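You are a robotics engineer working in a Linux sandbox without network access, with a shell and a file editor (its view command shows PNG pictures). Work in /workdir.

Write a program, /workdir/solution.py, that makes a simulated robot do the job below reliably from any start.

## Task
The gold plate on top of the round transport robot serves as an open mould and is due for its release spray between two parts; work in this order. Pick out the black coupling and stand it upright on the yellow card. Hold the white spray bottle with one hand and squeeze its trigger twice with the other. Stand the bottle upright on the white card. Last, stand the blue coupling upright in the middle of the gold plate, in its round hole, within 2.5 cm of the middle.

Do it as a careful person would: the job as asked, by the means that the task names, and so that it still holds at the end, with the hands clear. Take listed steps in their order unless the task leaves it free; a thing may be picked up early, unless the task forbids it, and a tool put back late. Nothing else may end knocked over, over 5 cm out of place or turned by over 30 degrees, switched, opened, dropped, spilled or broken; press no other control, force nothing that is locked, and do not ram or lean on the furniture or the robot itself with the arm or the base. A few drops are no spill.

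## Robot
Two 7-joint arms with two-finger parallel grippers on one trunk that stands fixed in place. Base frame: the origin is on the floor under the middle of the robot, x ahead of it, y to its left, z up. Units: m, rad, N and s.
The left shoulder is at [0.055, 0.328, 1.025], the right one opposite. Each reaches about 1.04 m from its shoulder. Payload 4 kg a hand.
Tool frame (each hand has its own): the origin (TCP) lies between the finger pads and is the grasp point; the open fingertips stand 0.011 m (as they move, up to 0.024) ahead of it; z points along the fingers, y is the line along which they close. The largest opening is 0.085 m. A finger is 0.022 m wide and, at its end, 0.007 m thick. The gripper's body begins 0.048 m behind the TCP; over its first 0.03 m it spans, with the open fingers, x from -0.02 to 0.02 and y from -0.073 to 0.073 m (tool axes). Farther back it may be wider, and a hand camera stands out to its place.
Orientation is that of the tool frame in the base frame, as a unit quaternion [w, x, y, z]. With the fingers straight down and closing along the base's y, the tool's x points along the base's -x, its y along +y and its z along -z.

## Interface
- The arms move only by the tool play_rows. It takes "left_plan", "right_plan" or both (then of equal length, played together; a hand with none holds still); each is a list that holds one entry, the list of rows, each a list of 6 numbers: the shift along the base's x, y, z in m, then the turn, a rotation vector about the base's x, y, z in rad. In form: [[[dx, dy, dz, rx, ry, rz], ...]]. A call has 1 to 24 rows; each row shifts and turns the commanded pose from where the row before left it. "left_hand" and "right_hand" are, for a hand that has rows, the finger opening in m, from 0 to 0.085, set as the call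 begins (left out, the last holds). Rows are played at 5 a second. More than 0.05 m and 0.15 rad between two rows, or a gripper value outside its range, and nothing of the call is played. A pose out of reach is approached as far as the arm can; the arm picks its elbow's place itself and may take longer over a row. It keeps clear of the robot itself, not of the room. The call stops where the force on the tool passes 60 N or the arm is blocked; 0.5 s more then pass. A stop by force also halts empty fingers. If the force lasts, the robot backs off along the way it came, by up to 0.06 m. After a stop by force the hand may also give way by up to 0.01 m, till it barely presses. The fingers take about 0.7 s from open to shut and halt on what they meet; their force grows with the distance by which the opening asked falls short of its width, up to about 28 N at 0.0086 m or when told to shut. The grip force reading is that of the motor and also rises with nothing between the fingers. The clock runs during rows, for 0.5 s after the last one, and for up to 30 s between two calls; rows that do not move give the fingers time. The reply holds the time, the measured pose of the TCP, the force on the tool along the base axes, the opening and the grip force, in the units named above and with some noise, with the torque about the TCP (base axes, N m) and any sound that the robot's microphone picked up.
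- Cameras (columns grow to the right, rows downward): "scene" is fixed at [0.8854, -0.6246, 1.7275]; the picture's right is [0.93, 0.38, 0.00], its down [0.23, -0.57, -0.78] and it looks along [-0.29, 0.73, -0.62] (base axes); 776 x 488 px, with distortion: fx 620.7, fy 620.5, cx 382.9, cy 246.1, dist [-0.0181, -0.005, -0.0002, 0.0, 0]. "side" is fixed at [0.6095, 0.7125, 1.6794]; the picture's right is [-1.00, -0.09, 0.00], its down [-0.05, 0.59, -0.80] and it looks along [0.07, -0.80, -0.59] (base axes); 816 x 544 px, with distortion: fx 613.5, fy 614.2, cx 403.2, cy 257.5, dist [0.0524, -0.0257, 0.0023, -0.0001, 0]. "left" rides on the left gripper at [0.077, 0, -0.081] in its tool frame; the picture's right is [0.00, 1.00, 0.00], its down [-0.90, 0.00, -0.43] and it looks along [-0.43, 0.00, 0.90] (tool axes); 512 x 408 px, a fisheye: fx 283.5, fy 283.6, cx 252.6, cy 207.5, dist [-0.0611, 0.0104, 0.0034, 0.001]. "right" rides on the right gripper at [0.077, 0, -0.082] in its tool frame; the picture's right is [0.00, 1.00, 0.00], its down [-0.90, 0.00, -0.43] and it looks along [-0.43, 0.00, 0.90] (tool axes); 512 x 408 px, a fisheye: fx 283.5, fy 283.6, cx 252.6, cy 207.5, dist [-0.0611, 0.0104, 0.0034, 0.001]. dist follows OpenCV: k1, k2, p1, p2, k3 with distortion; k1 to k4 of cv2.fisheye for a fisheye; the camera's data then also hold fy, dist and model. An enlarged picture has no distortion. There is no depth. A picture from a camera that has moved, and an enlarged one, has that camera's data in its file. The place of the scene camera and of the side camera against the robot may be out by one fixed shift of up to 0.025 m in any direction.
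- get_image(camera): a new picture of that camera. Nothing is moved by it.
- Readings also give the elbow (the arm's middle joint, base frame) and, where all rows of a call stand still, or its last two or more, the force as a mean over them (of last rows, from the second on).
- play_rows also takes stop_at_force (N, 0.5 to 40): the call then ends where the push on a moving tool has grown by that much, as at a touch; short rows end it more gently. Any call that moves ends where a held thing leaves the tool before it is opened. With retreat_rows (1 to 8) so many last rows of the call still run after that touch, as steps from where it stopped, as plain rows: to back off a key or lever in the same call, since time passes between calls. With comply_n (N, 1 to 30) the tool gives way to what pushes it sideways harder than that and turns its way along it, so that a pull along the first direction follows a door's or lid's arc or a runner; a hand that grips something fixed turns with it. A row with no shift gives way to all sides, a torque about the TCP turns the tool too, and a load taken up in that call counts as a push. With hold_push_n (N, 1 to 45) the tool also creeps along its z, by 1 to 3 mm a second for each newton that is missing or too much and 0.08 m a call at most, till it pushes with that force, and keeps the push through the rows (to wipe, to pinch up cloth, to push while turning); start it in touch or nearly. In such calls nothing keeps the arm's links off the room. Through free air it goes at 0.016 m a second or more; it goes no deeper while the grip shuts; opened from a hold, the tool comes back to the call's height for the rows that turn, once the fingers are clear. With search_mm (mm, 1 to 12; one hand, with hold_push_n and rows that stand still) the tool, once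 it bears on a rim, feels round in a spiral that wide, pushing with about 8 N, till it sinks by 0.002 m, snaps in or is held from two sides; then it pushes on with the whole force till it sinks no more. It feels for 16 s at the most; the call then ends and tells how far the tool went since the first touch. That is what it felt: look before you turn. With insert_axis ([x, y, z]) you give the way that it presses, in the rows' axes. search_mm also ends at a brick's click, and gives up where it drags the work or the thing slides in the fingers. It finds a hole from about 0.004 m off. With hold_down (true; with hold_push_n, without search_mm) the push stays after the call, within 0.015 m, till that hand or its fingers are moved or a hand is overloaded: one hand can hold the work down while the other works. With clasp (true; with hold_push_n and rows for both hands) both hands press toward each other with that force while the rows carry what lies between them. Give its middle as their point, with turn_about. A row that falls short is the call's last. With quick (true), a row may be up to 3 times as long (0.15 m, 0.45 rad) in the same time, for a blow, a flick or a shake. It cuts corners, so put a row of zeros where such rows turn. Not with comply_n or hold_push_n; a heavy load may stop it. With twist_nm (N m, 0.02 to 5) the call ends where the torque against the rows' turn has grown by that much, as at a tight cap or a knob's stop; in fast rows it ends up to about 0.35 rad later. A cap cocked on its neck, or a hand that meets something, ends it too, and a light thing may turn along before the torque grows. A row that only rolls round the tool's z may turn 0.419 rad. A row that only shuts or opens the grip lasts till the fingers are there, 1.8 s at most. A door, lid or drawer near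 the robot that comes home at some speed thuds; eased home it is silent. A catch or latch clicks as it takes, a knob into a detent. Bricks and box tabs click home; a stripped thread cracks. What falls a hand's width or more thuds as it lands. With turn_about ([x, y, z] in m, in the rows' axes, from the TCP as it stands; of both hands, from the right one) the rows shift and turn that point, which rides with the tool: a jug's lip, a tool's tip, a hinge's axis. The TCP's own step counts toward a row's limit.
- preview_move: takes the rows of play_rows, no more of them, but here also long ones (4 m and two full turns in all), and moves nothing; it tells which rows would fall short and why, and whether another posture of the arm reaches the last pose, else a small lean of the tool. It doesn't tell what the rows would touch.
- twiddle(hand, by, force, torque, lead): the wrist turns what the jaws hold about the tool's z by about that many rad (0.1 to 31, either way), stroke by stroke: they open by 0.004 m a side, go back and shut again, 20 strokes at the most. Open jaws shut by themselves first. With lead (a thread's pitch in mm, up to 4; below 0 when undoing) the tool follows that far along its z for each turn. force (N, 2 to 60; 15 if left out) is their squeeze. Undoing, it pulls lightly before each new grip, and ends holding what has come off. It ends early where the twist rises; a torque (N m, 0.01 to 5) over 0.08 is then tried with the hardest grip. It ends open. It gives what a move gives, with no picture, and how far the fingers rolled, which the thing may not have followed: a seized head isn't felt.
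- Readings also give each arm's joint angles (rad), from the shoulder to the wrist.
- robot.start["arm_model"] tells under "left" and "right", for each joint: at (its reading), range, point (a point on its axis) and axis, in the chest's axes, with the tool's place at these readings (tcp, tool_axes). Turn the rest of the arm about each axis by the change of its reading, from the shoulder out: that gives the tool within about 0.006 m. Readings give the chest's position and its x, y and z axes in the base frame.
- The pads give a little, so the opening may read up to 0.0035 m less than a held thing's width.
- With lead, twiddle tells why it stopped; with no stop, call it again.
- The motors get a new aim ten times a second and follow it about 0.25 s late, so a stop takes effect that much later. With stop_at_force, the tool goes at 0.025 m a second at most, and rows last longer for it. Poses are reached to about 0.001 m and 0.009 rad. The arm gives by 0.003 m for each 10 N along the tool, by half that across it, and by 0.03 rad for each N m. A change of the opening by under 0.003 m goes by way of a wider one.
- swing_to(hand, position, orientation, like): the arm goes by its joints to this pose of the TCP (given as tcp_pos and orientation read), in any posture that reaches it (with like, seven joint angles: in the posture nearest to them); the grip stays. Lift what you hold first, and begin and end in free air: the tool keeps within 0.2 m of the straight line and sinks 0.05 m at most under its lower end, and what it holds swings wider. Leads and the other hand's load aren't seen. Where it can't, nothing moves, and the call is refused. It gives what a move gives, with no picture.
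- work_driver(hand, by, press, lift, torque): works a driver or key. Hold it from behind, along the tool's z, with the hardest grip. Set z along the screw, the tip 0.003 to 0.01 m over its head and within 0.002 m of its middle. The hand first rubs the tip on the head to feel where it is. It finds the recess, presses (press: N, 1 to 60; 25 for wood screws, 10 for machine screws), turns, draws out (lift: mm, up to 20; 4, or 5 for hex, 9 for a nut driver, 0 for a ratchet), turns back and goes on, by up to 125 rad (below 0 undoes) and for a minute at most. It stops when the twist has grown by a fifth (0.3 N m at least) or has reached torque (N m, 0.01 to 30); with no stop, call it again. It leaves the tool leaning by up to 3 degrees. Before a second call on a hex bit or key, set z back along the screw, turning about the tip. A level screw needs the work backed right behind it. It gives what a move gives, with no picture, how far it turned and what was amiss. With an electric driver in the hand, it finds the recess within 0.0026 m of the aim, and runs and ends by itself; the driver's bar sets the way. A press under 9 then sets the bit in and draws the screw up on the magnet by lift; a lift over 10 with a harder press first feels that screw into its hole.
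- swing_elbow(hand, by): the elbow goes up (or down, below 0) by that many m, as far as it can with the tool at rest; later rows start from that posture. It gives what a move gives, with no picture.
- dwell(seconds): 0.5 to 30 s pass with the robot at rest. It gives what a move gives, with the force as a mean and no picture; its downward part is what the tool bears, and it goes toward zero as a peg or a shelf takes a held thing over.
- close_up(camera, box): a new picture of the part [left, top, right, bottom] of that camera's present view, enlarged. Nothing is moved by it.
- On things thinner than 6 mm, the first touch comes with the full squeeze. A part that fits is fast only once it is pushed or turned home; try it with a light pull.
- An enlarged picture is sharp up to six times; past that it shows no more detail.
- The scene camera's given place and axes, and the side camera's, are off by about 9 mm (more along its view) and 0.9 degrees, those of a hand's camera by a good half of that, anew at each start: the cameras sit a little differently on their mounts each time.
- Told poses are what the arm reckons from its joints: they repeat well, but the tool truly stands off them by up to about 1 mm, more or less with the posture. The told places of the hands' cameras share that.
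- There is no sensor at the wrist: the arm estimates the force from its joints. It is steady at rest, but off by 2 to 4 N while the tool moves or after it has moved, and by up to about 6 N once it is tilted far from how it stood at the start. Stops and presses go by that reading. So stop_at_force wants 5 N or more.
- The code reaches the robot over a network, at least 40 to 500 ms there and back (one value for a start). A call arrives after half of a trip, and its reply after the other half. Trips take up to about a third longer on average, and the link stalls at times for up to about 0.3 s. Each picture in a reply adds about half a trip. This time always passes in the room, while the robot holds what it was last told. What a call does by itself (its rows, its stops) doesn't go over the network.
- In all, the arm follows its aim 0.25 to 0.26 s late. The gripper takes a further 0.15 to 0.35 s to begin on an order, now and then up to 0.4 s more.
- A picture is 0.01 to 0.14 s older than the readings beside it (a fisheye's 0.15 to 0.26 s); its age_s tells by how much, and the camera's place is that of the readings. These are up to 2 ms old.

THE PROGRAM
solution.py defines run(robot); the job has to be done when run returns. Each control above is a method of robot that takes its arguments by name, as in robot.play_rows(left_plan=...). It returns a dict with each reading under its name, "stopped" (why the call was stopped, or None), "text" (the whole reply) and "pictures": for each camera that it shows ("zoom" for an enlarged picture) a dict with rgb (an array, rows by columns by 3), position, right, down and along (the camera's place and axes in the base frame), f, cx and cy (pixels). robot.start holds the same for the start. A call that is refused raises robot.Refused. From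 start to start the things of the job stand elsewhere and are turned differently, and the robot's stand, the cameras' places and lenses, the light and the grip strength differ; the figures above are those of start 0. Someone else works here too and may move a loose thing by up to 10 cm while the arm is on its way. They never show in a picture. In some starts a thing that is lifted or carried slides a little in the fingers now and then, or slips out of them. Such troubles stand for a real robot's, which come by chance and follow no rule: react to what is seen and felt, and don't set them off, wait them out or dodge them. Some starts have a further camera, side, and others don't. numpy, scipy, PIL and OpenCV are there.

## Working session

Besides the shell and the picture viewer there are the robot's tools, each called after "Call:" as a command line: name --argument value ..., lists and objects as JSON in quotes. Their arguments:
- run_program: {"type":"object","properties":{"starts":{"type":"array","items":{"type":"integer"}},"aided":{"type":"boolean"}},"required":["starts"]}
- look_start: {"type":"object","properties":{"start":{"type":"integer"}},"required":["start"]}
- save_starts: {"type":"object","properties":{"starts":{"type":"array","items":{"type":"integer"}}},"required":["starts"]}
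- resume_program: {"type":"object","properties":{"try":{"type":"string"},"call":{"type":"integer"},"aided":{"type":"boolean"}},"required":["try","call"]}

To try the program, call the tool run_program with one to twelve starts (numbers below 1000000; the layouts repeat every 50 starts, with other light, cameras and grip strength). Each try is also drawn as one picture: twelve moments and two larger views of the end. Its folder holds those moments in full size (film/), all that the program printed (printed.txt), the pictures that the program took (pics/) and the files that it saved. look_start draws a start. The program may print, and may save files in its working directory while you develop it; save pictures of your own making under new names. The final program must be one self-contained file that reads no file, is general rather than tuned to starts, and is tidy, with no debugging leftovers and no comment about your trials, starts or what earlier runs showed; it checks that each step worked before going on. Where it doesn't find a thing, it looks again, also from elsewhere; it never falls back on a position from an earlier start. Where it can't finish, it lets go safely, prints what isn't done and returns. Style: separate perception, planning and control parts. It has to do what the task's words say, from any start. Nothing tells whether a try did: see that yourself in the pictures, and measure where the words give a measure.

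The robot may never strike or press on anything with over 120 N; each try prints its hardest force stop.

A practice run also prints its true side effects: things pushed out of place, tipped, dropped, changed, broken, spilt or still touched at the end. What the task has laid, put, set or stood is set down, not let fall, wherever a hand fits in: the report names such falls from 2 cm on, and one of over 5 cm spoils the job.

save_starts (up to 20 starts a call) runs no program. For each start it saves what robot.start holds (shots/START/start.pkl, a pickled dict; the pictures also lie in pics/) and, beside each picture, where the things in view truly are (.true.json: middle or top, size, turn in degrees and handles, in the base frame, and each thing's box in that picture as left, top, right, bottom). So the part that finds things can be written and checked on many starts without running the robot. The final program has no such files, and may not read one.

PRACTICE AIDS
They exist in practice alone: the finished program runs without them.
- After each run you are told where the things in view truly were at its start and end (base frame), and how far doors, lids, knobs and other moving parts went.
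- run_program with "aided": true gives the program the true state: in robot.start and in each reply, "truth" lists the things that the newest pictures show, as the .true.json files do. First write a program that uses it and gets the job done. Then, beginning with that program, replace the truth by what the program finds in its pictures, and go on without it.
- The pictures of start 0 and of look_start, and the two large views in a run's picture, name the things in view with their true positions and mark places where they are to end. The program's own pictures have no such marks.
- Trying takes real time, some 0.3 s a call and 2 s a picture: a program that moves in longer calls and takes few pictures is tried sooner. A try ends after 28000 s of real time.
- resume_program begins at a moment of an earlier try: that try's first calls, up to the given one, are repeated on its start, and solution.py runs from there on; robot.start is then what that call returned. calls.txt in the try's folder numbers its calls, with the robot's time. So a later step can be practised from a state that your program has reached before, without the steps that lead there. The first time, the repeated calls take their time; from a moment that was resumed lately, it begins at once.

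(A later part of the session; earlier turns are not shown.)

```bash
cd /workdir && wc -l src/*.py && cat src/40_planning.py
```

```text
  121 src/10_geometry.py
  242 src/20_models.py
  102 src/25_kinematics.py
  310 src/30_perception.py
  220 src/35_scene.py
  376 src/40_planning.py
  121 src/50_control.py
  390 src/60_job.py
 1882 total
# ======================================================================================
# Planning: holds, stances and routes, each rated by a cost
# ======================================================================================

STANDOFF = 0.08
HOVER = 0.025
NECK_HEIGHT = 0.189
SPRAY_HEADING = 38
TRIGGER_STANDOFF = 0.11
BOTTLE_REACH = 0.83
BLOCKED = 1000

HUBS = {side: tool_pose((0.35, 0.34 * sign, 1.43), -35 * DEG * sign, 35 * DEG)
        for side, sign in LEFTWARD.items()}
WRIST_TURNS = {side: tool_pose((0.6, 0.34 * sign, 1.42), 0, 0) for side, sign in LEFTWARD.items()}
HUB_JOINTS = np.array([-0.15, -0.29, 0.5, 1.22, -0.77, 1.74, 0.95])
LOOKOUTS = [(side, tool_pose((x, y * sign, z), heading * DEG * sign, dip * DEG))
            for x, y, z, heading, dip in ((0.45, 0.08, 1.38, -10, 40), (0.58, 0.28, 1.36, -60, 38))
            for side, sign in LEFTWARD.items()]

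Hold = namedtuple("Hold", "side grip opening cost")
Hold.__doc__ = "A way to hold a thing; grip is the tool's pose in the thing's frame."
Stance = namedtuple("Stance", "cost hold pose tool")
Stance.__doc__ = "A hand that holds a thing at a pose."
Stop = namedtuple("Stop", "tool joints strain")
Stop.__doc__ = "A posture on an arm's way."


def cheapest(stances):
    return min(filter(None, stances), key=lambda stance: stance.cost, default=None)


def opening_for(name, grip):
    """How wide the fingers open round a thing: narrowly where one is behind the bottle's trigger."""
    if name != BOTTLE:
        return 0.043
    return 0.041 if 55 * DEG < abs(bearing(grip[:3, 2])) < 155 * DEG else 0.07


def free_stroke(grip):
    """How far the trigger can be pulled before it meets a holding finger that is up at the collar."""
    balls = placed_balls(raised(grip, 0.197 - grip[2, 3]), hand_balls(0.029))
    angles = np.arange(21) * DEG
    return next((angle for angle in angles if TRIGGER.distance(pulled(angle), balls).min() < 0), angles[-1])


@lru_cache(maxsize=None)
def holds_for(name, upright=True):
    """The bottle is held by its neck, where the collar keeps it from falling."""
    if name == BOTTLE:
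        kinds = [(0, 0.193, 0.006, 0), (20, 0.193, 0.006, 0), (SPRAY_HEADING, 0.193, 0.0135, 0),
                 (60, NECK_HEIGHT, 0.008, 1), (75, NECK_HEIGHT, 0.006, 1.5), (90, NECK_HEIGHT, 0.006, 1.5),
                 (105, NECK_HEIGHT, 0.006, 3), (165, NECK_HEIGHT, 0.006, 2), (180, NECK_HEIGHT, 0.006, 0.5)]
        grips = [(backed(tool_pose((0, 0, height), sign * heading * DEG, 0), short), cost)
                 for heading, height, short, cost in kinds for sign in (1, -1) if sign > 0 or heading % 180]
        return [Hold(side, grip, opening_for(name, grip), cost)
                for side, (grip, cost) in product(SIDES, grips)]
    if upright:
        grips = [(tool_pose((0, 0, height), 0, dip * DEG), abs(dip - 50) / 50 + 100 * (height - 0.04))
                 for dip, height in product((35, 50, 65, 80), (0.04, 0.046, 0.051))]
    else:
        pad_spots = (((0, 0, 0), 0), ((0, 0, 0.008), 0.4), ((0, 0, 0.014), 1), ((-0.006, 0, 0.012), 2),
                     ((-0.007, 0, 0.018), 5))
        grips = [(tool_pose((0, 0, height), 0, dip * DEG) @ invert(rigid(spot, (0, 0, roll))) , cost + extra)
                 for (height, cost), (spot, extra), dip, roll in product(
                     ((0.038, 0), (0.046, 0.5), (0.0135, 2)), pad_spots,
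                     (-50, -25, -10, 5, 25, 40, 55, 70, 85), (0, np.pi))]
    return [Hold(side, grip, opening_for(name, grip), cost) for side, (grip, cost) in product(SIDES, grips)]


def is_upright(pose):
    return lean(pose) < 15 * DEG


def turned(pose, step=10):
    return np.array([pose @ rigid(turn=(0, 0, yaw * DEG)) for yaw in range(0, 360, step)])


def equivalents(name, pose):
    """The poses in which the thing looks just the same and offers its holds the right way up."""
    if name == BOTTLE:
        return pose[None]
    if is_upright(pose):
        return turned(pose)
    level = np.arctan2(pose[2, 1], pose[2, 0])
    return np.array([pose @ rigid(turn=(0, 0, level + roll * DEG))
                     for roll in (0, -20, 20, -40, 40, 180, 160, 200, 140, 220)])


def trigger_grips(hold, poses):
    """For each pose of the held bottle: the other, shut hand's best pose in the bottle's frame,
    across from the holding one with a finger's back just ahead of the trigger, and its strain."""
    heading = -np.copysign(100 * DEG, hold.grip[1, 2])
    grips = np.array([backed(tool_pose((0.0605, 0, 0.2), heading, dip * DEG), 0.012) for dip in (0, -20, 20)])
    strains = np.array([strain(OTHER[hold.side], poses @ grip, backed(poses @ grip, TRIGGER_STANDOFF))
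                        for grip in grips])
    return grips[strains.argmin(axis=0)], strains.min(axis=0)


def overreach(side, tools):
    """By how much these tool poses are too far out for the shoulder to bear the bottle."""
    return np.maximum(np.linalg.norm(tools[..., :2, 3] - SHOULDERS[side][:2], axis=-1)
                      - BOTTLE_REACH, 0)


def crowding(room):
    return (0.012 / room) ** 2 if room > 0.002 else np.inf


class Planner:
    """Chooses stances and routes for the scene and the arms as they are."""

    def __init__(self, scene, arms):
        self.scene, self.arms = scene, arms
        self.failed = []

    def room(self, side, tools, gap, ignore=None, carried=None, other_arm=True, elbows=None):
        """For each tool pose, the least distance of the arm and the balls it carries (tool frame)
        from the things, the trunk and the other arm. It is below zero at the top's level."""
        tools = np.asarray(tools)
        if elbows is None:
            options = postures(side, tools)
            elbows = options.elbows[options.strains.argmin(axis=0), np.arange(len(tools))]
        local = hand_balls(gap) if carried is None else np.vstack([hand_balls(gap), carried])
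        hands = np.array([placed_balls(tool, local) for tool in tools])
        balls = np.concatenate([hands, link_balls(elbows, wrists_of(tools))], axis=1).reshape(-1, 4)
        distances = [np.hypot(*balls[:, :2].T) - balls[:, 3] - TRUNK_RADIUS,
                     8 * (balls[:, 2] - balls[:, 3] - TOP_Z)]
        distances += [SHAPES[name].distance(pose, balls) for name, pose in self.scene.poses().items()
                      if name != ignore and name not in CARDS]
        if other_arm:
            other = self.arms.balls(OTHER[side], coarse=True)
            distances.append((cdist(balls[:, :3], other[:, :3]) - other[:, 3]).min(axis=1) - balls[:, 3])
        return np.min(distances, axis=0).reshape(len(tools), -1).min(axis=1)

    def room_as_is(self, side, tools, elbows=None):
        """The room at these tool poses for the hand with its present opening and load."""
        load = self.scene.load(side)
        carried = placed_balls(self.scene.held[load][1], SHAPES[load].balls) if load else None
        return self.room(side, tools, round(self.arms.gap(side), 3), load, carried, elbows=elbows)

    def habit(self, side, tools):
        """Small costs that favour tool poses near the present one, and shun those that failed."""
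        def apart(pose):
            cosine = (np.einsum("nij,ij->n", tools[:, :3, :3], pose[:3, :3]) - 1) / 2
            return (np.linalg.norm(tools[:, :3, 3] - pose[:3, 3], axis=1),
                    np.arccos(np.clip(cosine, -1, 1)))

        distance, angle = apart(self.arms.tool(side))
        costs = 0.5 * distance + 0.2 * angle
        for failed_side, pose in self.failed:
            distance, angle = apart(pose)
            costs += 4 * ((failed_side == side) & (distance < 0.05) & (angle < 25 * DEG))
        return costs

    def stance(self, name, hold, poses, extra=0):
        """The best of these poses at which to take up or set down the thing, or None."""
        tools = poses @ hold.grip
        costs = (hold.cost + extra + self.habit(hold.side, tools)
                 + 60 * (name == BOTTLE) * overreach(hold.side, tools)
                 + strain(hold.side, tools, backed(tools, STANDOFF), raised(tools, 2 * HOVER)))
        best, limit = None, np.inf
        for index in np.argsort(costs):
            if costs[index] >= limit:
                break
            way = [backed(tools[index], back) for back in (0, 0.02, 0.045, STANDOFF)]
            way.append(raised(tools[index], HOVER))
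            cost = costs[index] + crowding(self.room(hold.side, way, hold.opening, name).min())
            if cost < limit:
                best, limit = Stance(cost, hold, poses[index], tools[index]), cost
        return best

    def seating(self, name, support):
        """A function that gives, for a hold, the best stance for standing the thing there."""
        seat = self.scene.seat(support)
        shifts = [0] if support == PLATE else [0, -0.015, 0.015, -0.03, 0.03]
        others = [other for other in SHAPES if other not in CARDS and other != support]
        poses, extra = [], []
        for shift in shifts:
            for pose in turned(seat @ rigid((shift, 0, 0))):
                across = (pose[:3, 0] @ seat[:3, 1]) ** 2 if name == BOTTLE else 0
                poses.append(pose)
                extra.append(60 * abs(shift) + 1.5 * across
                             + crowding(self.scene.free_space(name, pose, others)))
        return lambda hold: self.stance(name, hold, np.array(poses), np.array(extra))

    def aiming(self, hold):
        """The best stance for spraying the plate, in which the other hand can get at the trigger."""
        if abs(hold.grip[1, 2]) < np.sin(25 * DEG):
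            return None
        target = self.scene.resting[PLATE][:3, 3] + (0, 0, PLATE_HEIGHT)
        # The bottle is tilted about the fingers' length, so that it bears on a pad and can't swing.
        tilted = rigid(turn=35 * DEG * np.sign(hold.grip[1, 2]) * hold.grip[:3, 2])
        tilted = rigid(turn=(0, 0, -bearing(tilted[:3, 0]))) @ tilted @ rigid((0, 0, -hold.grip[2, 3]))
        poses = np.array([rigid((*target[:2], TOP_Z + height), (0, 0, heading * DEG))
                          @ rigid((-distance, 0, 0)) @ tilted for heading, distance, height in product(
                              range(-90, 91, 10), (0.31, 0.36, 0.41, 0.46), (0.225, 0.285))])
        miss = angle_between(poses[:, :3, 0], target - (poses @ np.r_[NOZZLE, 1])[:, :3])
        side, helper = hold.side, OTHER[hold.side]
        grips, helper_strains = trigger_grips(hold, poses)
        tools, helping = poses @ hold.grip, poses @ grips
        costs = (miss / (10 * DEG)) ** 2 + strain(side, tools) + self.habit(side, tools) + helper_strains
        carried = placed_balls(invert(hold.grip), SHAPES[BOTTLE].balls)
        best, limit = None, np.inf
        for index in np.argsort(costs):
            if costs[index] >= limit:
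                break
            upright = self.untilted(tools[index], poses[index])
            way = [helping[index], backed(helping[index], TRIGGER_STANDOFF)]
            room = min(self.room(side, [upright, *line(upright, tools[index], 1, 0.2)], 0.03,
                                 BOTTLE, carried).min(),
                       self.room(helper, way, 0, BOTTLE, other_arm=False).min())
            cost = costs[index] + crowding(room - 0.012)
            if cost < limit:
                best, limit = Stance(cost, hold, poses[index], tools[index]), cost
        return best

    @staticmethod
    def untilted(tool, pose):
        """The tool, turned where it is so that the thing it holds at this pose is upright."""
        axis = np.cross(pose[:3, 2], (0, 0, 1))
        return nudged(tool, turn=axis * lean(pose) / max(np.linalg.norm(axis), 1e-9))

    def parking(self, name, picks, next_holds=None, rest=np.eye(4)):
        """The best free spot on the top for the thing, once it is held as in one of the picks,
        from which one of the next holds can take it up again: (pick, stance there) or None."""
        here = self.scene.poses()[name][:2, 3]
        spots = disc_grid(self.scene.top, TOP_RADIUS - 0.07, 0.055)
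        spots = spots[np.argsort(np.linalg.norm(spots - here, axis=1))]
        floor = min((hold.cost for hold in next_holds or ()), default=0)
        plans = []
        for spot in spots:
            base = rigid((*spot, TOP_Z))
            way = 2 * np.linalg.norm(spot - here)
            for pose in ([base] if is_round(SHAPES[name], rest) else turned(base, 15)) @ rest:
                space = self.scene.free_space(name, pose, SHAPES)
                if space < 0.015:
                    continue
                poses = equivalents(name, pose)
                again = Stance(0, None, None, None) if next_holds is None else cheapest(
                    self.stance(name, hold, poses) for hold in next_holds)
                for pick in picks if again else ():
                    put = self.stance(name, pick.hold, poses, way + again.cost + crowding(space / 2))
                    if put:
                        plans.append((pick, put))
            if plans and min(put.cost for _, put in plans) < floor + 3 + 8 * way:
                break
        return min(plans, key=lambda plan: plan[0].cost + plan[1].cost, default=None)

    def useful_holds(self, name, purpose, count=6):
        stances = sorted(filter(None, map(purpose, holds_for(name))), key=lambda stance: stance.cost)
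        return [stance.hold._replace(cost=stance.cost) for stance in stances[:count]]

    def pick(self, name, purpose):
        """How to take up the thing for a purpose, which gives a stance for each hold that suits it.

        The result is the stance, and None or the stance in which to park it for a better hold.
        """
        pose = self.scene.resting[name]
        picks = [self.stance(name, hold, equivalents(name, pose))
                 for hold in holds_for(name, is_upright(pose))]
        picks = sorted(filter(None, picks), key=lambda stance: stance.cost)
        if not picks:
            raise Setback(f"no hand can get at the {name}")
        plans = []
        if is_upright(pose):
            for pick in picks:
                if plans and pick.cost > min(cost for cost, _ in plans):
                    break
                use = purpose(pick.hold)
                plans += [(pick.cost + use.cost, (pick, None))] if use else []
        useful = self.useful_holds(name, purpose)
        if not useful:
            raise Setback(f"no hand can bring the {name} to where it is needed")
        if all(cost > picks[0].cost + useful[0].cost + 6 for cost, _ in plans):
            plan = self.parking(name, picks[:24], useful)
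            if plan is None and not is_upright(pose):
                righting = [hold for hold in holds_for(name, False) if hold.grip[2, 2] < -0.6]
                plan = self.parking(name, picks[:8], righting, LYING)
            plans += [(plan[0].cost + plan[1].cost + 5, plan)] if plan else []
        if not plans:
            raise Setback(f"no way to get a useful hold on the {name}")
        return min(plans, key=lambda plan: plan[0])[1]

    def lifting(self, name, height):
        """The tool pose to which to lift the held thing; a far bottle is drawn nearer as it rises."""
        side = self.scene.holder(name)
        tool = raised(self.arms.tool(side), height)
        excess = overreach(side, tool)
        if name != BOTTLE or excess == 0:
            return tool
        inward = bearing(SHOULDERS[side] - tool[:3, 3])
        ends = [nudged(tool, apply(rigid(turn=(0, 0, inward + aside)), (excess / np.cos(aside), 0, 0)))
                for aside in np.array([0, -15, 15, -30, 30, -45, 45]) * DEG]
        return max(ends, key=lambda end: self.room_as_is(
            side, line(raised(tool, 0.005 - height), end, 0.01, 1)).clip(max=0.025).sum())

    def stops(self, side, tools, rough_joints, strains):
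        """The exact postures, near the rough ones, for those of the tool poses that have one."""
        chain = self.arms.chains[side]
        joints = chain.solve(tools, rough_joints)
        exact = np.abs(chain.place(joints)[0] - tools).max(axis=(1, 2)) < 0.003
        sound = exact & (np.abs(joints) < JOINT_LIMITS + 0.07).all(axis=1) & np.isfinite(strains)
        return [Stop(*stop) for stop in zip(tools[sound], joints[sound], strains[sound])]

    def arrivals(self, side, end, onward, wrist_up):
        """The best postures at the end of a way, from which the tool goes on to the onward poses."""
        options = postures(side, np.array([end, *onward]))
        strains = options.strains.max(axis=1)
        strains[wrist_up & (options.joints[:, 0, WRIST_BEND] > 0)] = np.inf
        best = np.argsort(strains)[:4]
        return self.stops(side, np.array([end] * len(best)), options.joints[best, 0], strains[best])

    def stopovers(self, side, end):
        """Postures through which the way from the present one to this tool pose may lead."""
        start = self.arms.tool(side)
        shift, turn = (end - start)[:3, 3], turn_between(start, end)
        across = rigid(turn=(0, 0, bearing(shift)))[:3, 1]
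        leaving, nearing = ([backed(pose, 0.1), *(raised(pose, rise) for rise in (0.035, 0.07, 0.14, 0.28))]
                            for pose in (start, end))
        midway = [nudged(start, share * shift + aside * across + (0, 0, rise), share * turn)
                  for (share, aside), rise in product(
                      ((0.25, 0), (0.75, 0), (0.5, 0), (0.5, -0.1), (0.5, 0.1), (0.5, -0.2), (0.5, 0.2)),
                      (0, 0.07, 0.2))]
        tools = np.array([HUBS[side], WRIST_TURNS[side], *leaving, *nearing, *midway])
        options, index = postures(side, tools), np.arange(len(tools))
        stops = self.stops(side, np.array(leaving), np.array([self.arms.joints(side)] * len(leaving)),
                           np.ones(len(leaving)))
        for joints, strains in zip(np.split(options.joints, 2), np.split(options.strains, 2)):
            stops += self.stops(side, tools, joints[strains.argmin(axis=0), index], strains.min(axis=0))
        return stops

    def leg_cost(self, side, first, second, least_room):
        """What it costs, beyond the way itself, to swing from one posture to another."""
        count = 3 + int(np.abs(second.joints - first.joints).max() / 0.04)
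        tools, points, _ = self.arms.chains[side].place(np.linspace(first.joints, second.joints, count))
        path = tools[:, :3, 3]
        astray = cdist(path, np.linspace(path[0], path[-1])).min(axis=1).max()
        if astray > 0.17 or path[:, 2].min() < path[[0, -1], 2].min() - 0.04:
            return 5 * BLOCKED
        room = self.room_as_is(side, tools[1:], points[1:, ELBOW])
        cost = np.sum(beyond(-room, -0.03, 0.03)) / 2 + BLOCKED * np.sum(room < least_room)
        if self.scene.load(side) == BOTTLE:
            tilt = angle_between(tools[:, 2, :3], self.arms.tool(side)[2, :3]).max()
            cost += beyond(tilt, 2 * DEG, 8 * DEG) + 60 * overreach(side, tools[1:]).mean()
        return cost

    def route(self, side, end, onward=(), wrist_up=False, anyhow=False):
        """The cheapest way to this tool pose, as a list of stops to swing through.

        Unless it is wanted anyhow, there is none if every way comes too near to something.
        """
        arrivals = self.arrivals(side, end, onward, wrist_up)
        if not arrivals:
            raise Setback(f"the {side} arm has no posture for that")
        stops = [Stop(self.arms.tool(side), self.arms.joints(side), 0), *arrivals,
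                 *self.stopovers(side, end)]
        goals = np.arange(len(arrivals)) + 1
        tolls = 0.1 + 0.03 * np.array([stop.strain for stop in stops])
        tolls[goals] += [stop.strain for stop in arrivals]
        costs = tolls + 0.25 * cdist(*[[stop.joints for stop in stops]] * 2)
        least_room = min(0.002, self.room_as_is(side, [stops[0].tool])[0] - 0.002)
        checked = set()
        while True:
            totals, earlier = dijkstra(costs, indices=0, return_predecessors=True)
            way = [goals[totals[goals].argmin()]]
            if totals[way[0]] > BLOCKED and not anyhow:
                raise Setback(f"no clear way for the {side} arm")
            while way[0] != 0:
                way.insert(0, earlier[way[0]])
            unchecked = set(zip(way, way[1:])) - checked
            if not unchecked:
                return [stops[index] for index in way[1:]]
            for first, second in unchecked:
                costs[first, second] += self.leg_cost(side, stops[first], stops[second], least_room)
            checked |= unchecked
```

```bash
cd /workdir && cat src/60_job.py
```

```text
# ======================================================================================
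# The job
# ======================================================================================

class Job:
    """The steps of the job; each one checks its result and is tried again after a setback."""

    STROKES = 2
    ATTEMPTS = 10

    def __init__(self, robot):
        self.arms = Arms(robot)
        self.eyes = Eyes(robot, self.arms)
        self.scene = Scene(self.arms)
        self.planner = Planner(self.scene, self.arms)
        self.strokes = 0
        self.regrasps = 0
        self.set_down_things = set()

    # ---- looking ---------------------------------------------------------------------

    def look(self, centre=None, radius=0.1, lookout=None):
        """Update the scene from the hands that stand high, and from close views of a ball."""
        self.arms.wait(0.5)
        self.check_loads()
        wide = [side for side in SIDES if side == lookout or self.is_home(side)]
        for side in wide:
            self.eyes.calibrate(side)
        views = self.eyes.views(wide, centre, radius)
        self.scene.update(views)
        return views

    def inspect(self, name, lookout=None):
        """Look closely at a thing that has been seen before."""
        middle = BOTTLE_HEAD if name == BOTTLE else SHAPES[name].centre
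        centre = apply(self.scene.poses()[name], middle)
        views = self.look(centre, max(0.085, SHAPES[name].radius * (name != BOTTLE) + 0.02), lookout)
        if name in COUPLINGS and name in self.scene.resting and name not in self.scene.missing:
            self.scene.examine(name, views)

    def locate(self, *names):
        """Look for all that is missing, from elsewhere too; the named things have to be found."""
        for side, lookout in LOOKOUTS:
            if self.scene.missing and not self.scene.load(side):
                with suppress(Setback):
                    self.travel(side, lookout)
                    self.look(lookout=side)
                self.withdraw(side)
        for name in self.scene.missing.intersection(names):
            raise Setback(f"the {name} can't be found")

    # ---- moving ----------------------------------------------------------------------

    def is_home(self, side):
        return close_to(self.arms.tool(side), HUBS[side], 0.02, 5 * DEG)

    def check_loads(self):
        for name, (side, _) in self.scene.held.items():
            if not self.arms.is_gripping(side):
                raise Setback(f"the {name} slipped out of the fingers")

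    def travel(self, side, target, **wishes):
        """Follow a route to the target; it is planned anew where the arm takes another posture."""
        for _ in range(4):
            stops = self.planner.route(side, target, **wishes)
            for stop in stops:
                self.arms.swing(side, stop.tool, stop.joints)
                self.check_loads()
                if stop is stops[-1]:
                    return
                if np.abs(self.arms.joints(side) - stop.joints).max() > 0.3:
                    break
        raise Setback(f"the {side} arm does not keep to its way")

    def withdraw(self, side):
        if not self.is_home(side):
            self.travel(side, HUBS[side], anyhow=True)

    def approach(self, name, stance, target):
        """Travel to a pose near the stance, and arrive in a posture that suits both.

        With the wrist bent up, a hand can turn the bottle either way and keep it upright.
        """
        self.attempt_stance(stance, lambda: self.travel(stance.hold.side, target, onward=[stance.tool],
                                                        wrist_up=name == BOTTLE))

    def attempt_stance(self, stance, move):
        """Make a move that serves a stance; if it fails, other stances are preferred from then on."""
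        try:
            move()
        except Setback:
            if all(self.arms.is_gripping(side) for side, _ in self.scene.held.values()):
                self.planner.failed.append((stance.hold.side, stance.tool))
            raise

    # ---- taking up and setting down --------------------------------------------------

    def grasp(self, name, purpose):
        """Take up a resting thing; the result is None, or a pose in which to park it first."""
        side = None
        for _ in range(5):
            pick, parking = self.planner.pick(name, purpose())
            standoff = backed(pick.tool, STANDOFF)
            if side == pick.hold.side and close_to(self.arms.tool(side), standoff, 0.04, 30 * DEG):
                break
            if side not in (None, pick.hold.side):
                self.withdraw(side)
            side = pick.hold.side
            self.arms.grip(side, pick.hold.opening)
            self.approach(name, pick, standoff)
            self.inspect(name)
            if name in self.scene.missing:
                raise Setback(f"the {name} is no longer where it was")
        else:
            raise Setback(f"the {name} does not stay put")
        self.approach(name, pick, standoff)
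        self.attempt_stance(pick, lambda: self.close_in(name, pick))
        self.scene.take(side, name)
        self.set_down_things.discard(name)
        self.lift(name)
        return parking and parking.pose

    def close_in(self, name, pick):
        side, standoff = pick.hold.side, backed(pick.tool, STANDOFF)
        try:
            self.arms.go(side, pick.tool, GENTLE, stop_at_force=12)
            self.arms.grip(side, 0.0)
            if not self.arms.is_gripping(side):
                raise Setback(f"the fingers missed the {name}")
        except Setback:
            self.arms.grip(side, pick.hold.opening)
            self.arms.move(side, standoff, GENTLE)
            raise

    def clearing(self, pose):
        """How far a thing at this pose is raised to be clear of what it rests on or in."""
        in_plate = np.linalg.norm(pose[:2, 3] - self.scene.resting[PLATE][:2, 3]) < HOLE_RADIUS
        return HOVER + in_plate * (PLATE_HEIGHT - HOLE_FLOOR)

    def lift(self, name):
        lifted = self.planner.lifting(name, self.clearing(self.scene.poses()[name]))
        self.arms.go(self.scene.holder(name), lifted, GENTLE)
        self.check_loads()

    def present_hold(self, name):
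        side, in_hand = self.scene.held[name]
        return Hold(side, invert(in_hand), opening_for(name, invert(in_hand)), 0)

    def set_down(self, name, purpose):
        """Set the held thing down in the stance that suits the purpose best, and back off."""
        side, watched = self.scene.holder(name), None
        for _ in range(5):
            put = purpose()(self.present_hold(name))
            if put is None:
                raise Setback(f"no room to set the {name} down")
            hover = raised(put.tool, self.clearing(put.pose))
            self.approach(name, put, hover)
            if watched is not None and np.linalg.norm(put.pose[:3, 3] - watched) < 0.02:
                break
            watched = put.pose[:3, 3]
            if name == BOTTLE:
                self.inspect(name)
            else:
                self.look(watched + (0, 0, 0.03), 0.12)
        else:
            raise Setback(f"the place for the {name} does not stay put")
        height = self.arms.lower(side, put.tool)
        self.check_loads()
        if height > 0.014:
            self.arms.move(side, hover, GENTLE)
            raise Setback(f"the {name} came to bear too high")
        self.release(name, put)
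        self.withdraw(side)
        self.inspect(name)

    def release(self, name, put):
        """Let go and back off.

        The bottle could hang by its collar on one finger, so the hand first sinks away from that.
        """
        side = put.hold.side
        if name == BOTTLE:
            self.arms.sink(side, put.pose[2, 3] + 0.1925)
        self.arms.grip(side, put.hold.opening)
        self.scene.leave(name, put.pose)
        self.set_down_things.add(name)
        if name == BOTTLE:
            self.arms.sink(side, put.pose[2, 3] + 0.19)
            self.free_neck(side)
        self.arms.go(side, backed(self.arms.tool(side), STANDOFF), GENTLE)

    def free_neck(self, side):
        """Keep the open fingers centred on the bottle's neck until it has settled between them."""
        for _ in range(4):
            self.inspect(BOTTLE)
            tool = self.arms.tool(side)
            aside = (self.scene.resting[BOTTLE] - tool)[:3, 3] @ np.r_[tool[:2, 1], 0]
            if abs(aside) < self.arms.gap(side) / 2 - 0.019:
                return
            self.arms.go(side, nudged(tool, np.clip(aside, -0.008, 0.008) * tool[:3, 1]), GENTLE)

    def park(self, name, pose):
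        def there(hold):
            return self.planner.stance(name, hold, equivalents(name, pose))

        self.set_down(name, lambda: there)
        self.locate(name)

    def put_aside(self, name, purpose=None):
        """Stand the held thing on a free spot, if possible one from which it suits the purpose."""
        held = [Stance(0, self.present_hold(name), None, None)]
        useful = purpose and self.planner.useful_holds(name, purpose())
        plan = useful and self.planner.parking(name, held, useful) or self.planner.parking(name, held)
        if plan is None and name in COUPLINGS:
            plan = self.planner.parking(name, held, rest=LYING)
        if plan is None:
            raise Setback(f"no free spot for the {name}")
        self.park(name, plan[1].pose)

    def fetch(self, name, purpose):
        """End with the thing in a hand, in a hold that suits the purpose.

        A purpose gives, for the scene as it is, a function from a hold to a stance or None.
        """
        for _ in range(5):
            if name not in self.scene.held:
                parking = self.grasp(name, purpose)
                if parking is not None:
                    self.park(name, parking)
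            elif purpose()(self.present_hold(name)) is None:
                self.put_aside(name, purpose)
            if name in self.scene.held:
                return
        raise Setback(f"no useful hold on the {name} was reached")

    # ---- the steps -------------------------------------------------------------------

    def get_ready(self):
        for side in SIDES:
            tool = self.arms.tool(side)
            self.arms.move(side, raised(tool, max(TOP_Z + 0.19 - tool[2, 3], 0)), BRISK,
                           **{side + "_hand": FULL_OPENING})
            self.arms.swing(side, HUBS[side], HUB_JOINTS)
        self.look()
        self.locate(*SHAPES)

    def is_placed(self, name, support):
        return name in self.set_down_things and self.scene.stands_on(name, support)

    def place(self, name, support):
        def purpose():
            if support in self.scene.missing:
                raise Setback(f"the {support} is no longer where it was")
            return self.planner.seating(name, support)

        self.locate(name, support)
        if not self.is_placed(name, support):
            self.fetch(name, purpose)
            self.set_down(name, purpose)
        if not self.is_placed(name, support):
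            raise Setback(f"the {name} does not stand as it should on the {support}")

    def spray(self):
        def purpose():
            return lambda hold: self.planner.aiming(hold) if self.can_squeeze(hold) else None

        self.locate(BOTTLE, PLATE)
        while self.strokes < self.STROKES:
            self.fetch(BOTTLE, purpose)
            self.inspect(BOTTLE)
            if self.can_squeeze(self.present_hold(BOTTLE)):
                self.aim_and_squeeze()
            if self.strokes < self.STROKES:
                self.regrasps += 1
                self.put_aside(BOTTLE, purpose)

    def can_squeeze(self, hold):
        """Whether the hold leaves the trigger enough room; after many tries, less will do."""
        return free_stroke(hold.grip) > (15.5 - self.regrasps / 2) * DEG

    def aim_and_squeeze(self):
        """Point the bottle at the plate and squeeze, for as long as the hold stays good."""
        aim = self.planner.aiming(self.present_hold(BOTTLE))
        if aim is None:
            raise Setback("the bottle can't be aimed at the plate")
        side, helper = aim.hold.side, OTHER[aim.hold.side]
        grip = trigger_grips(aim.hold, aim.pose[None])[0][0]
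        self.approach(BOTTLE, aim, self.planner.untilted(aim.tool, aim.pose))
        self.attempt_stance(aim, lambda: self.arms.go(side, aim.tool, GENTLE))
        self.look()
        if np.linalg.norm(aim.pose[:3, 1] @ (self.scene.resting[PLATE] - aim.pose)[:3, 3]) > 0.035:
            raise Setback("the plate is no longer where it was")
        self.arms.grip(helper, 0.0)
        self.attempt_stance(aim, lambda: self.travel(helper, backed(aim.pose @ grip, TRIGGER_STANDOFF),
                                                     onward=[aim.pose @ grip]))
        self.watch_trigger()
        if self.can_squeeze(self.present_hold(BOTTLE)):
            self.arms.go(helper, backed(self.scene.poses()[BOTTLE] @ grip, 0.05), STEADY)
            try:
                while self.strokes < self.STROKES and self.can_squeeze(self.present_hold(BOTTLE)):
                    self.squeeze(helper, self.scene.poses()[BOTTLE] @ grip)
            finally:
                self.arms.move(helper, backed(self.arms.tool(helper), TRIGGER_STANDOFF), GENTLE)
        self.withdraw(helper)
        self.arms.go(side, self.planner.untilted(self.arms.tool(side), self.scene.poses()[BOTTLE]),
                     GENTLE)

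    def watch_trigger(self):
        self.arms.wait(0.5)
        self.check_loads()
        head = apply(self.scene.poses()[BOTTLE], BOTTLE_HEAD)
        return self.scene.trigger_angle(self.eyes.views([], head, 0.085))

    def squeeze(self, side, ready):
        """One stroke: the pad pulls the trigger home from the ready pose and lets it return."""
        forward = self.scene.poses()[BOTTLE][:3, 0]
        self.arms.go(side, ready, GENTLE, stop_at_force=10)
        clicks, rest, pull, angle = self.arms.clicks, self.arms.force(side), 0.023, 0
        try:
            for _ in range(4):
                self.arms.move(side, nudged(self.arms.tool(side), -pull * forward), CREEPING)
                angle = self.watch_trigger()
                if angle > 20.5 * DEG or (self.arms.force(side) - rest) @ forward > 11:
                    break
                pull = min(0.001 + 0.037 * (22 * DEG - angle), 0.005)
        finally:
            taken = self.arms.clicks > clicks or angle > 14 * DEG
            self.strokes += taken
            for _ in range(2):
                self.arms.move(side, nudged(ready, 0.004 * forward), GENTLE)
        if not taken:
            raise Setback("the trigger did not go in")
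        if self.watch_trigger() > 6 * DEG:
            raise Setback("the trigger did not return")

    # ---- the whole -------------------------------------------------------------------

    def recover(self):
        """Get the empty hands clear and see how things stand."""
        for name, (side, _) in list(self.scene.held.items()):
            if not self.arms.is_gripping(side):
                self.scene.lose(name)
                self.arms.move(side, raised(backed(self.arms.tool(side), 0.03), 0.04), STEADY)
        for side in SIDES:
            if not self.scene.load(side):
                self.withdraw(side)
        doubtful = [name for name in COUPLINGS if name in self.scene.missing]
        self.look()
        for name in doubtful:
            self.locate(name)
            self.inspect(name)

    def achieve(self, step):
        """Whether the step could be done."""
        for attempt in range(self.ATTEMPTS):
            try:
                if attempt:
                    self.recover()
                step()
                return True
            except Setback as setback:
                print(f"Setback: {setback}.")
        return False

    def let_go(self):
        for name in list(self.scene.held):
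            self.put_aside(name)
        for side in SIDES:
            self.withdraw(side)

    def work(self):
        """Do the steps in their order; the result lists those that are not done."""
        def placing(name, support):
            return (f"stand the {name} on the {support}", lambda: self.place(name, support),
                    lambda: self.is_placed(name, support))

        steps = [placing(BLACK, YELLOW),
                 ("squeeze the trigger twice", self.spray, lambda: self.strokes >= self.STROKES),
                 placing(BOTTLE, WHITE), placing(BLUE, PLATE)]
        going = self.achieve(self.get_ready)
        for _, step, is_done in steps * 2:
            if going and not is_done():
                going = self.achieve(step)
        self.achieve(self.let_go)
        return [label for label, _, is_done in steps if not is_done()]


def run(robot):
    undone = Job(robot).work()
    print("Not done: " + "; ".join(undone) + "." if undone else "The job is done.")
```

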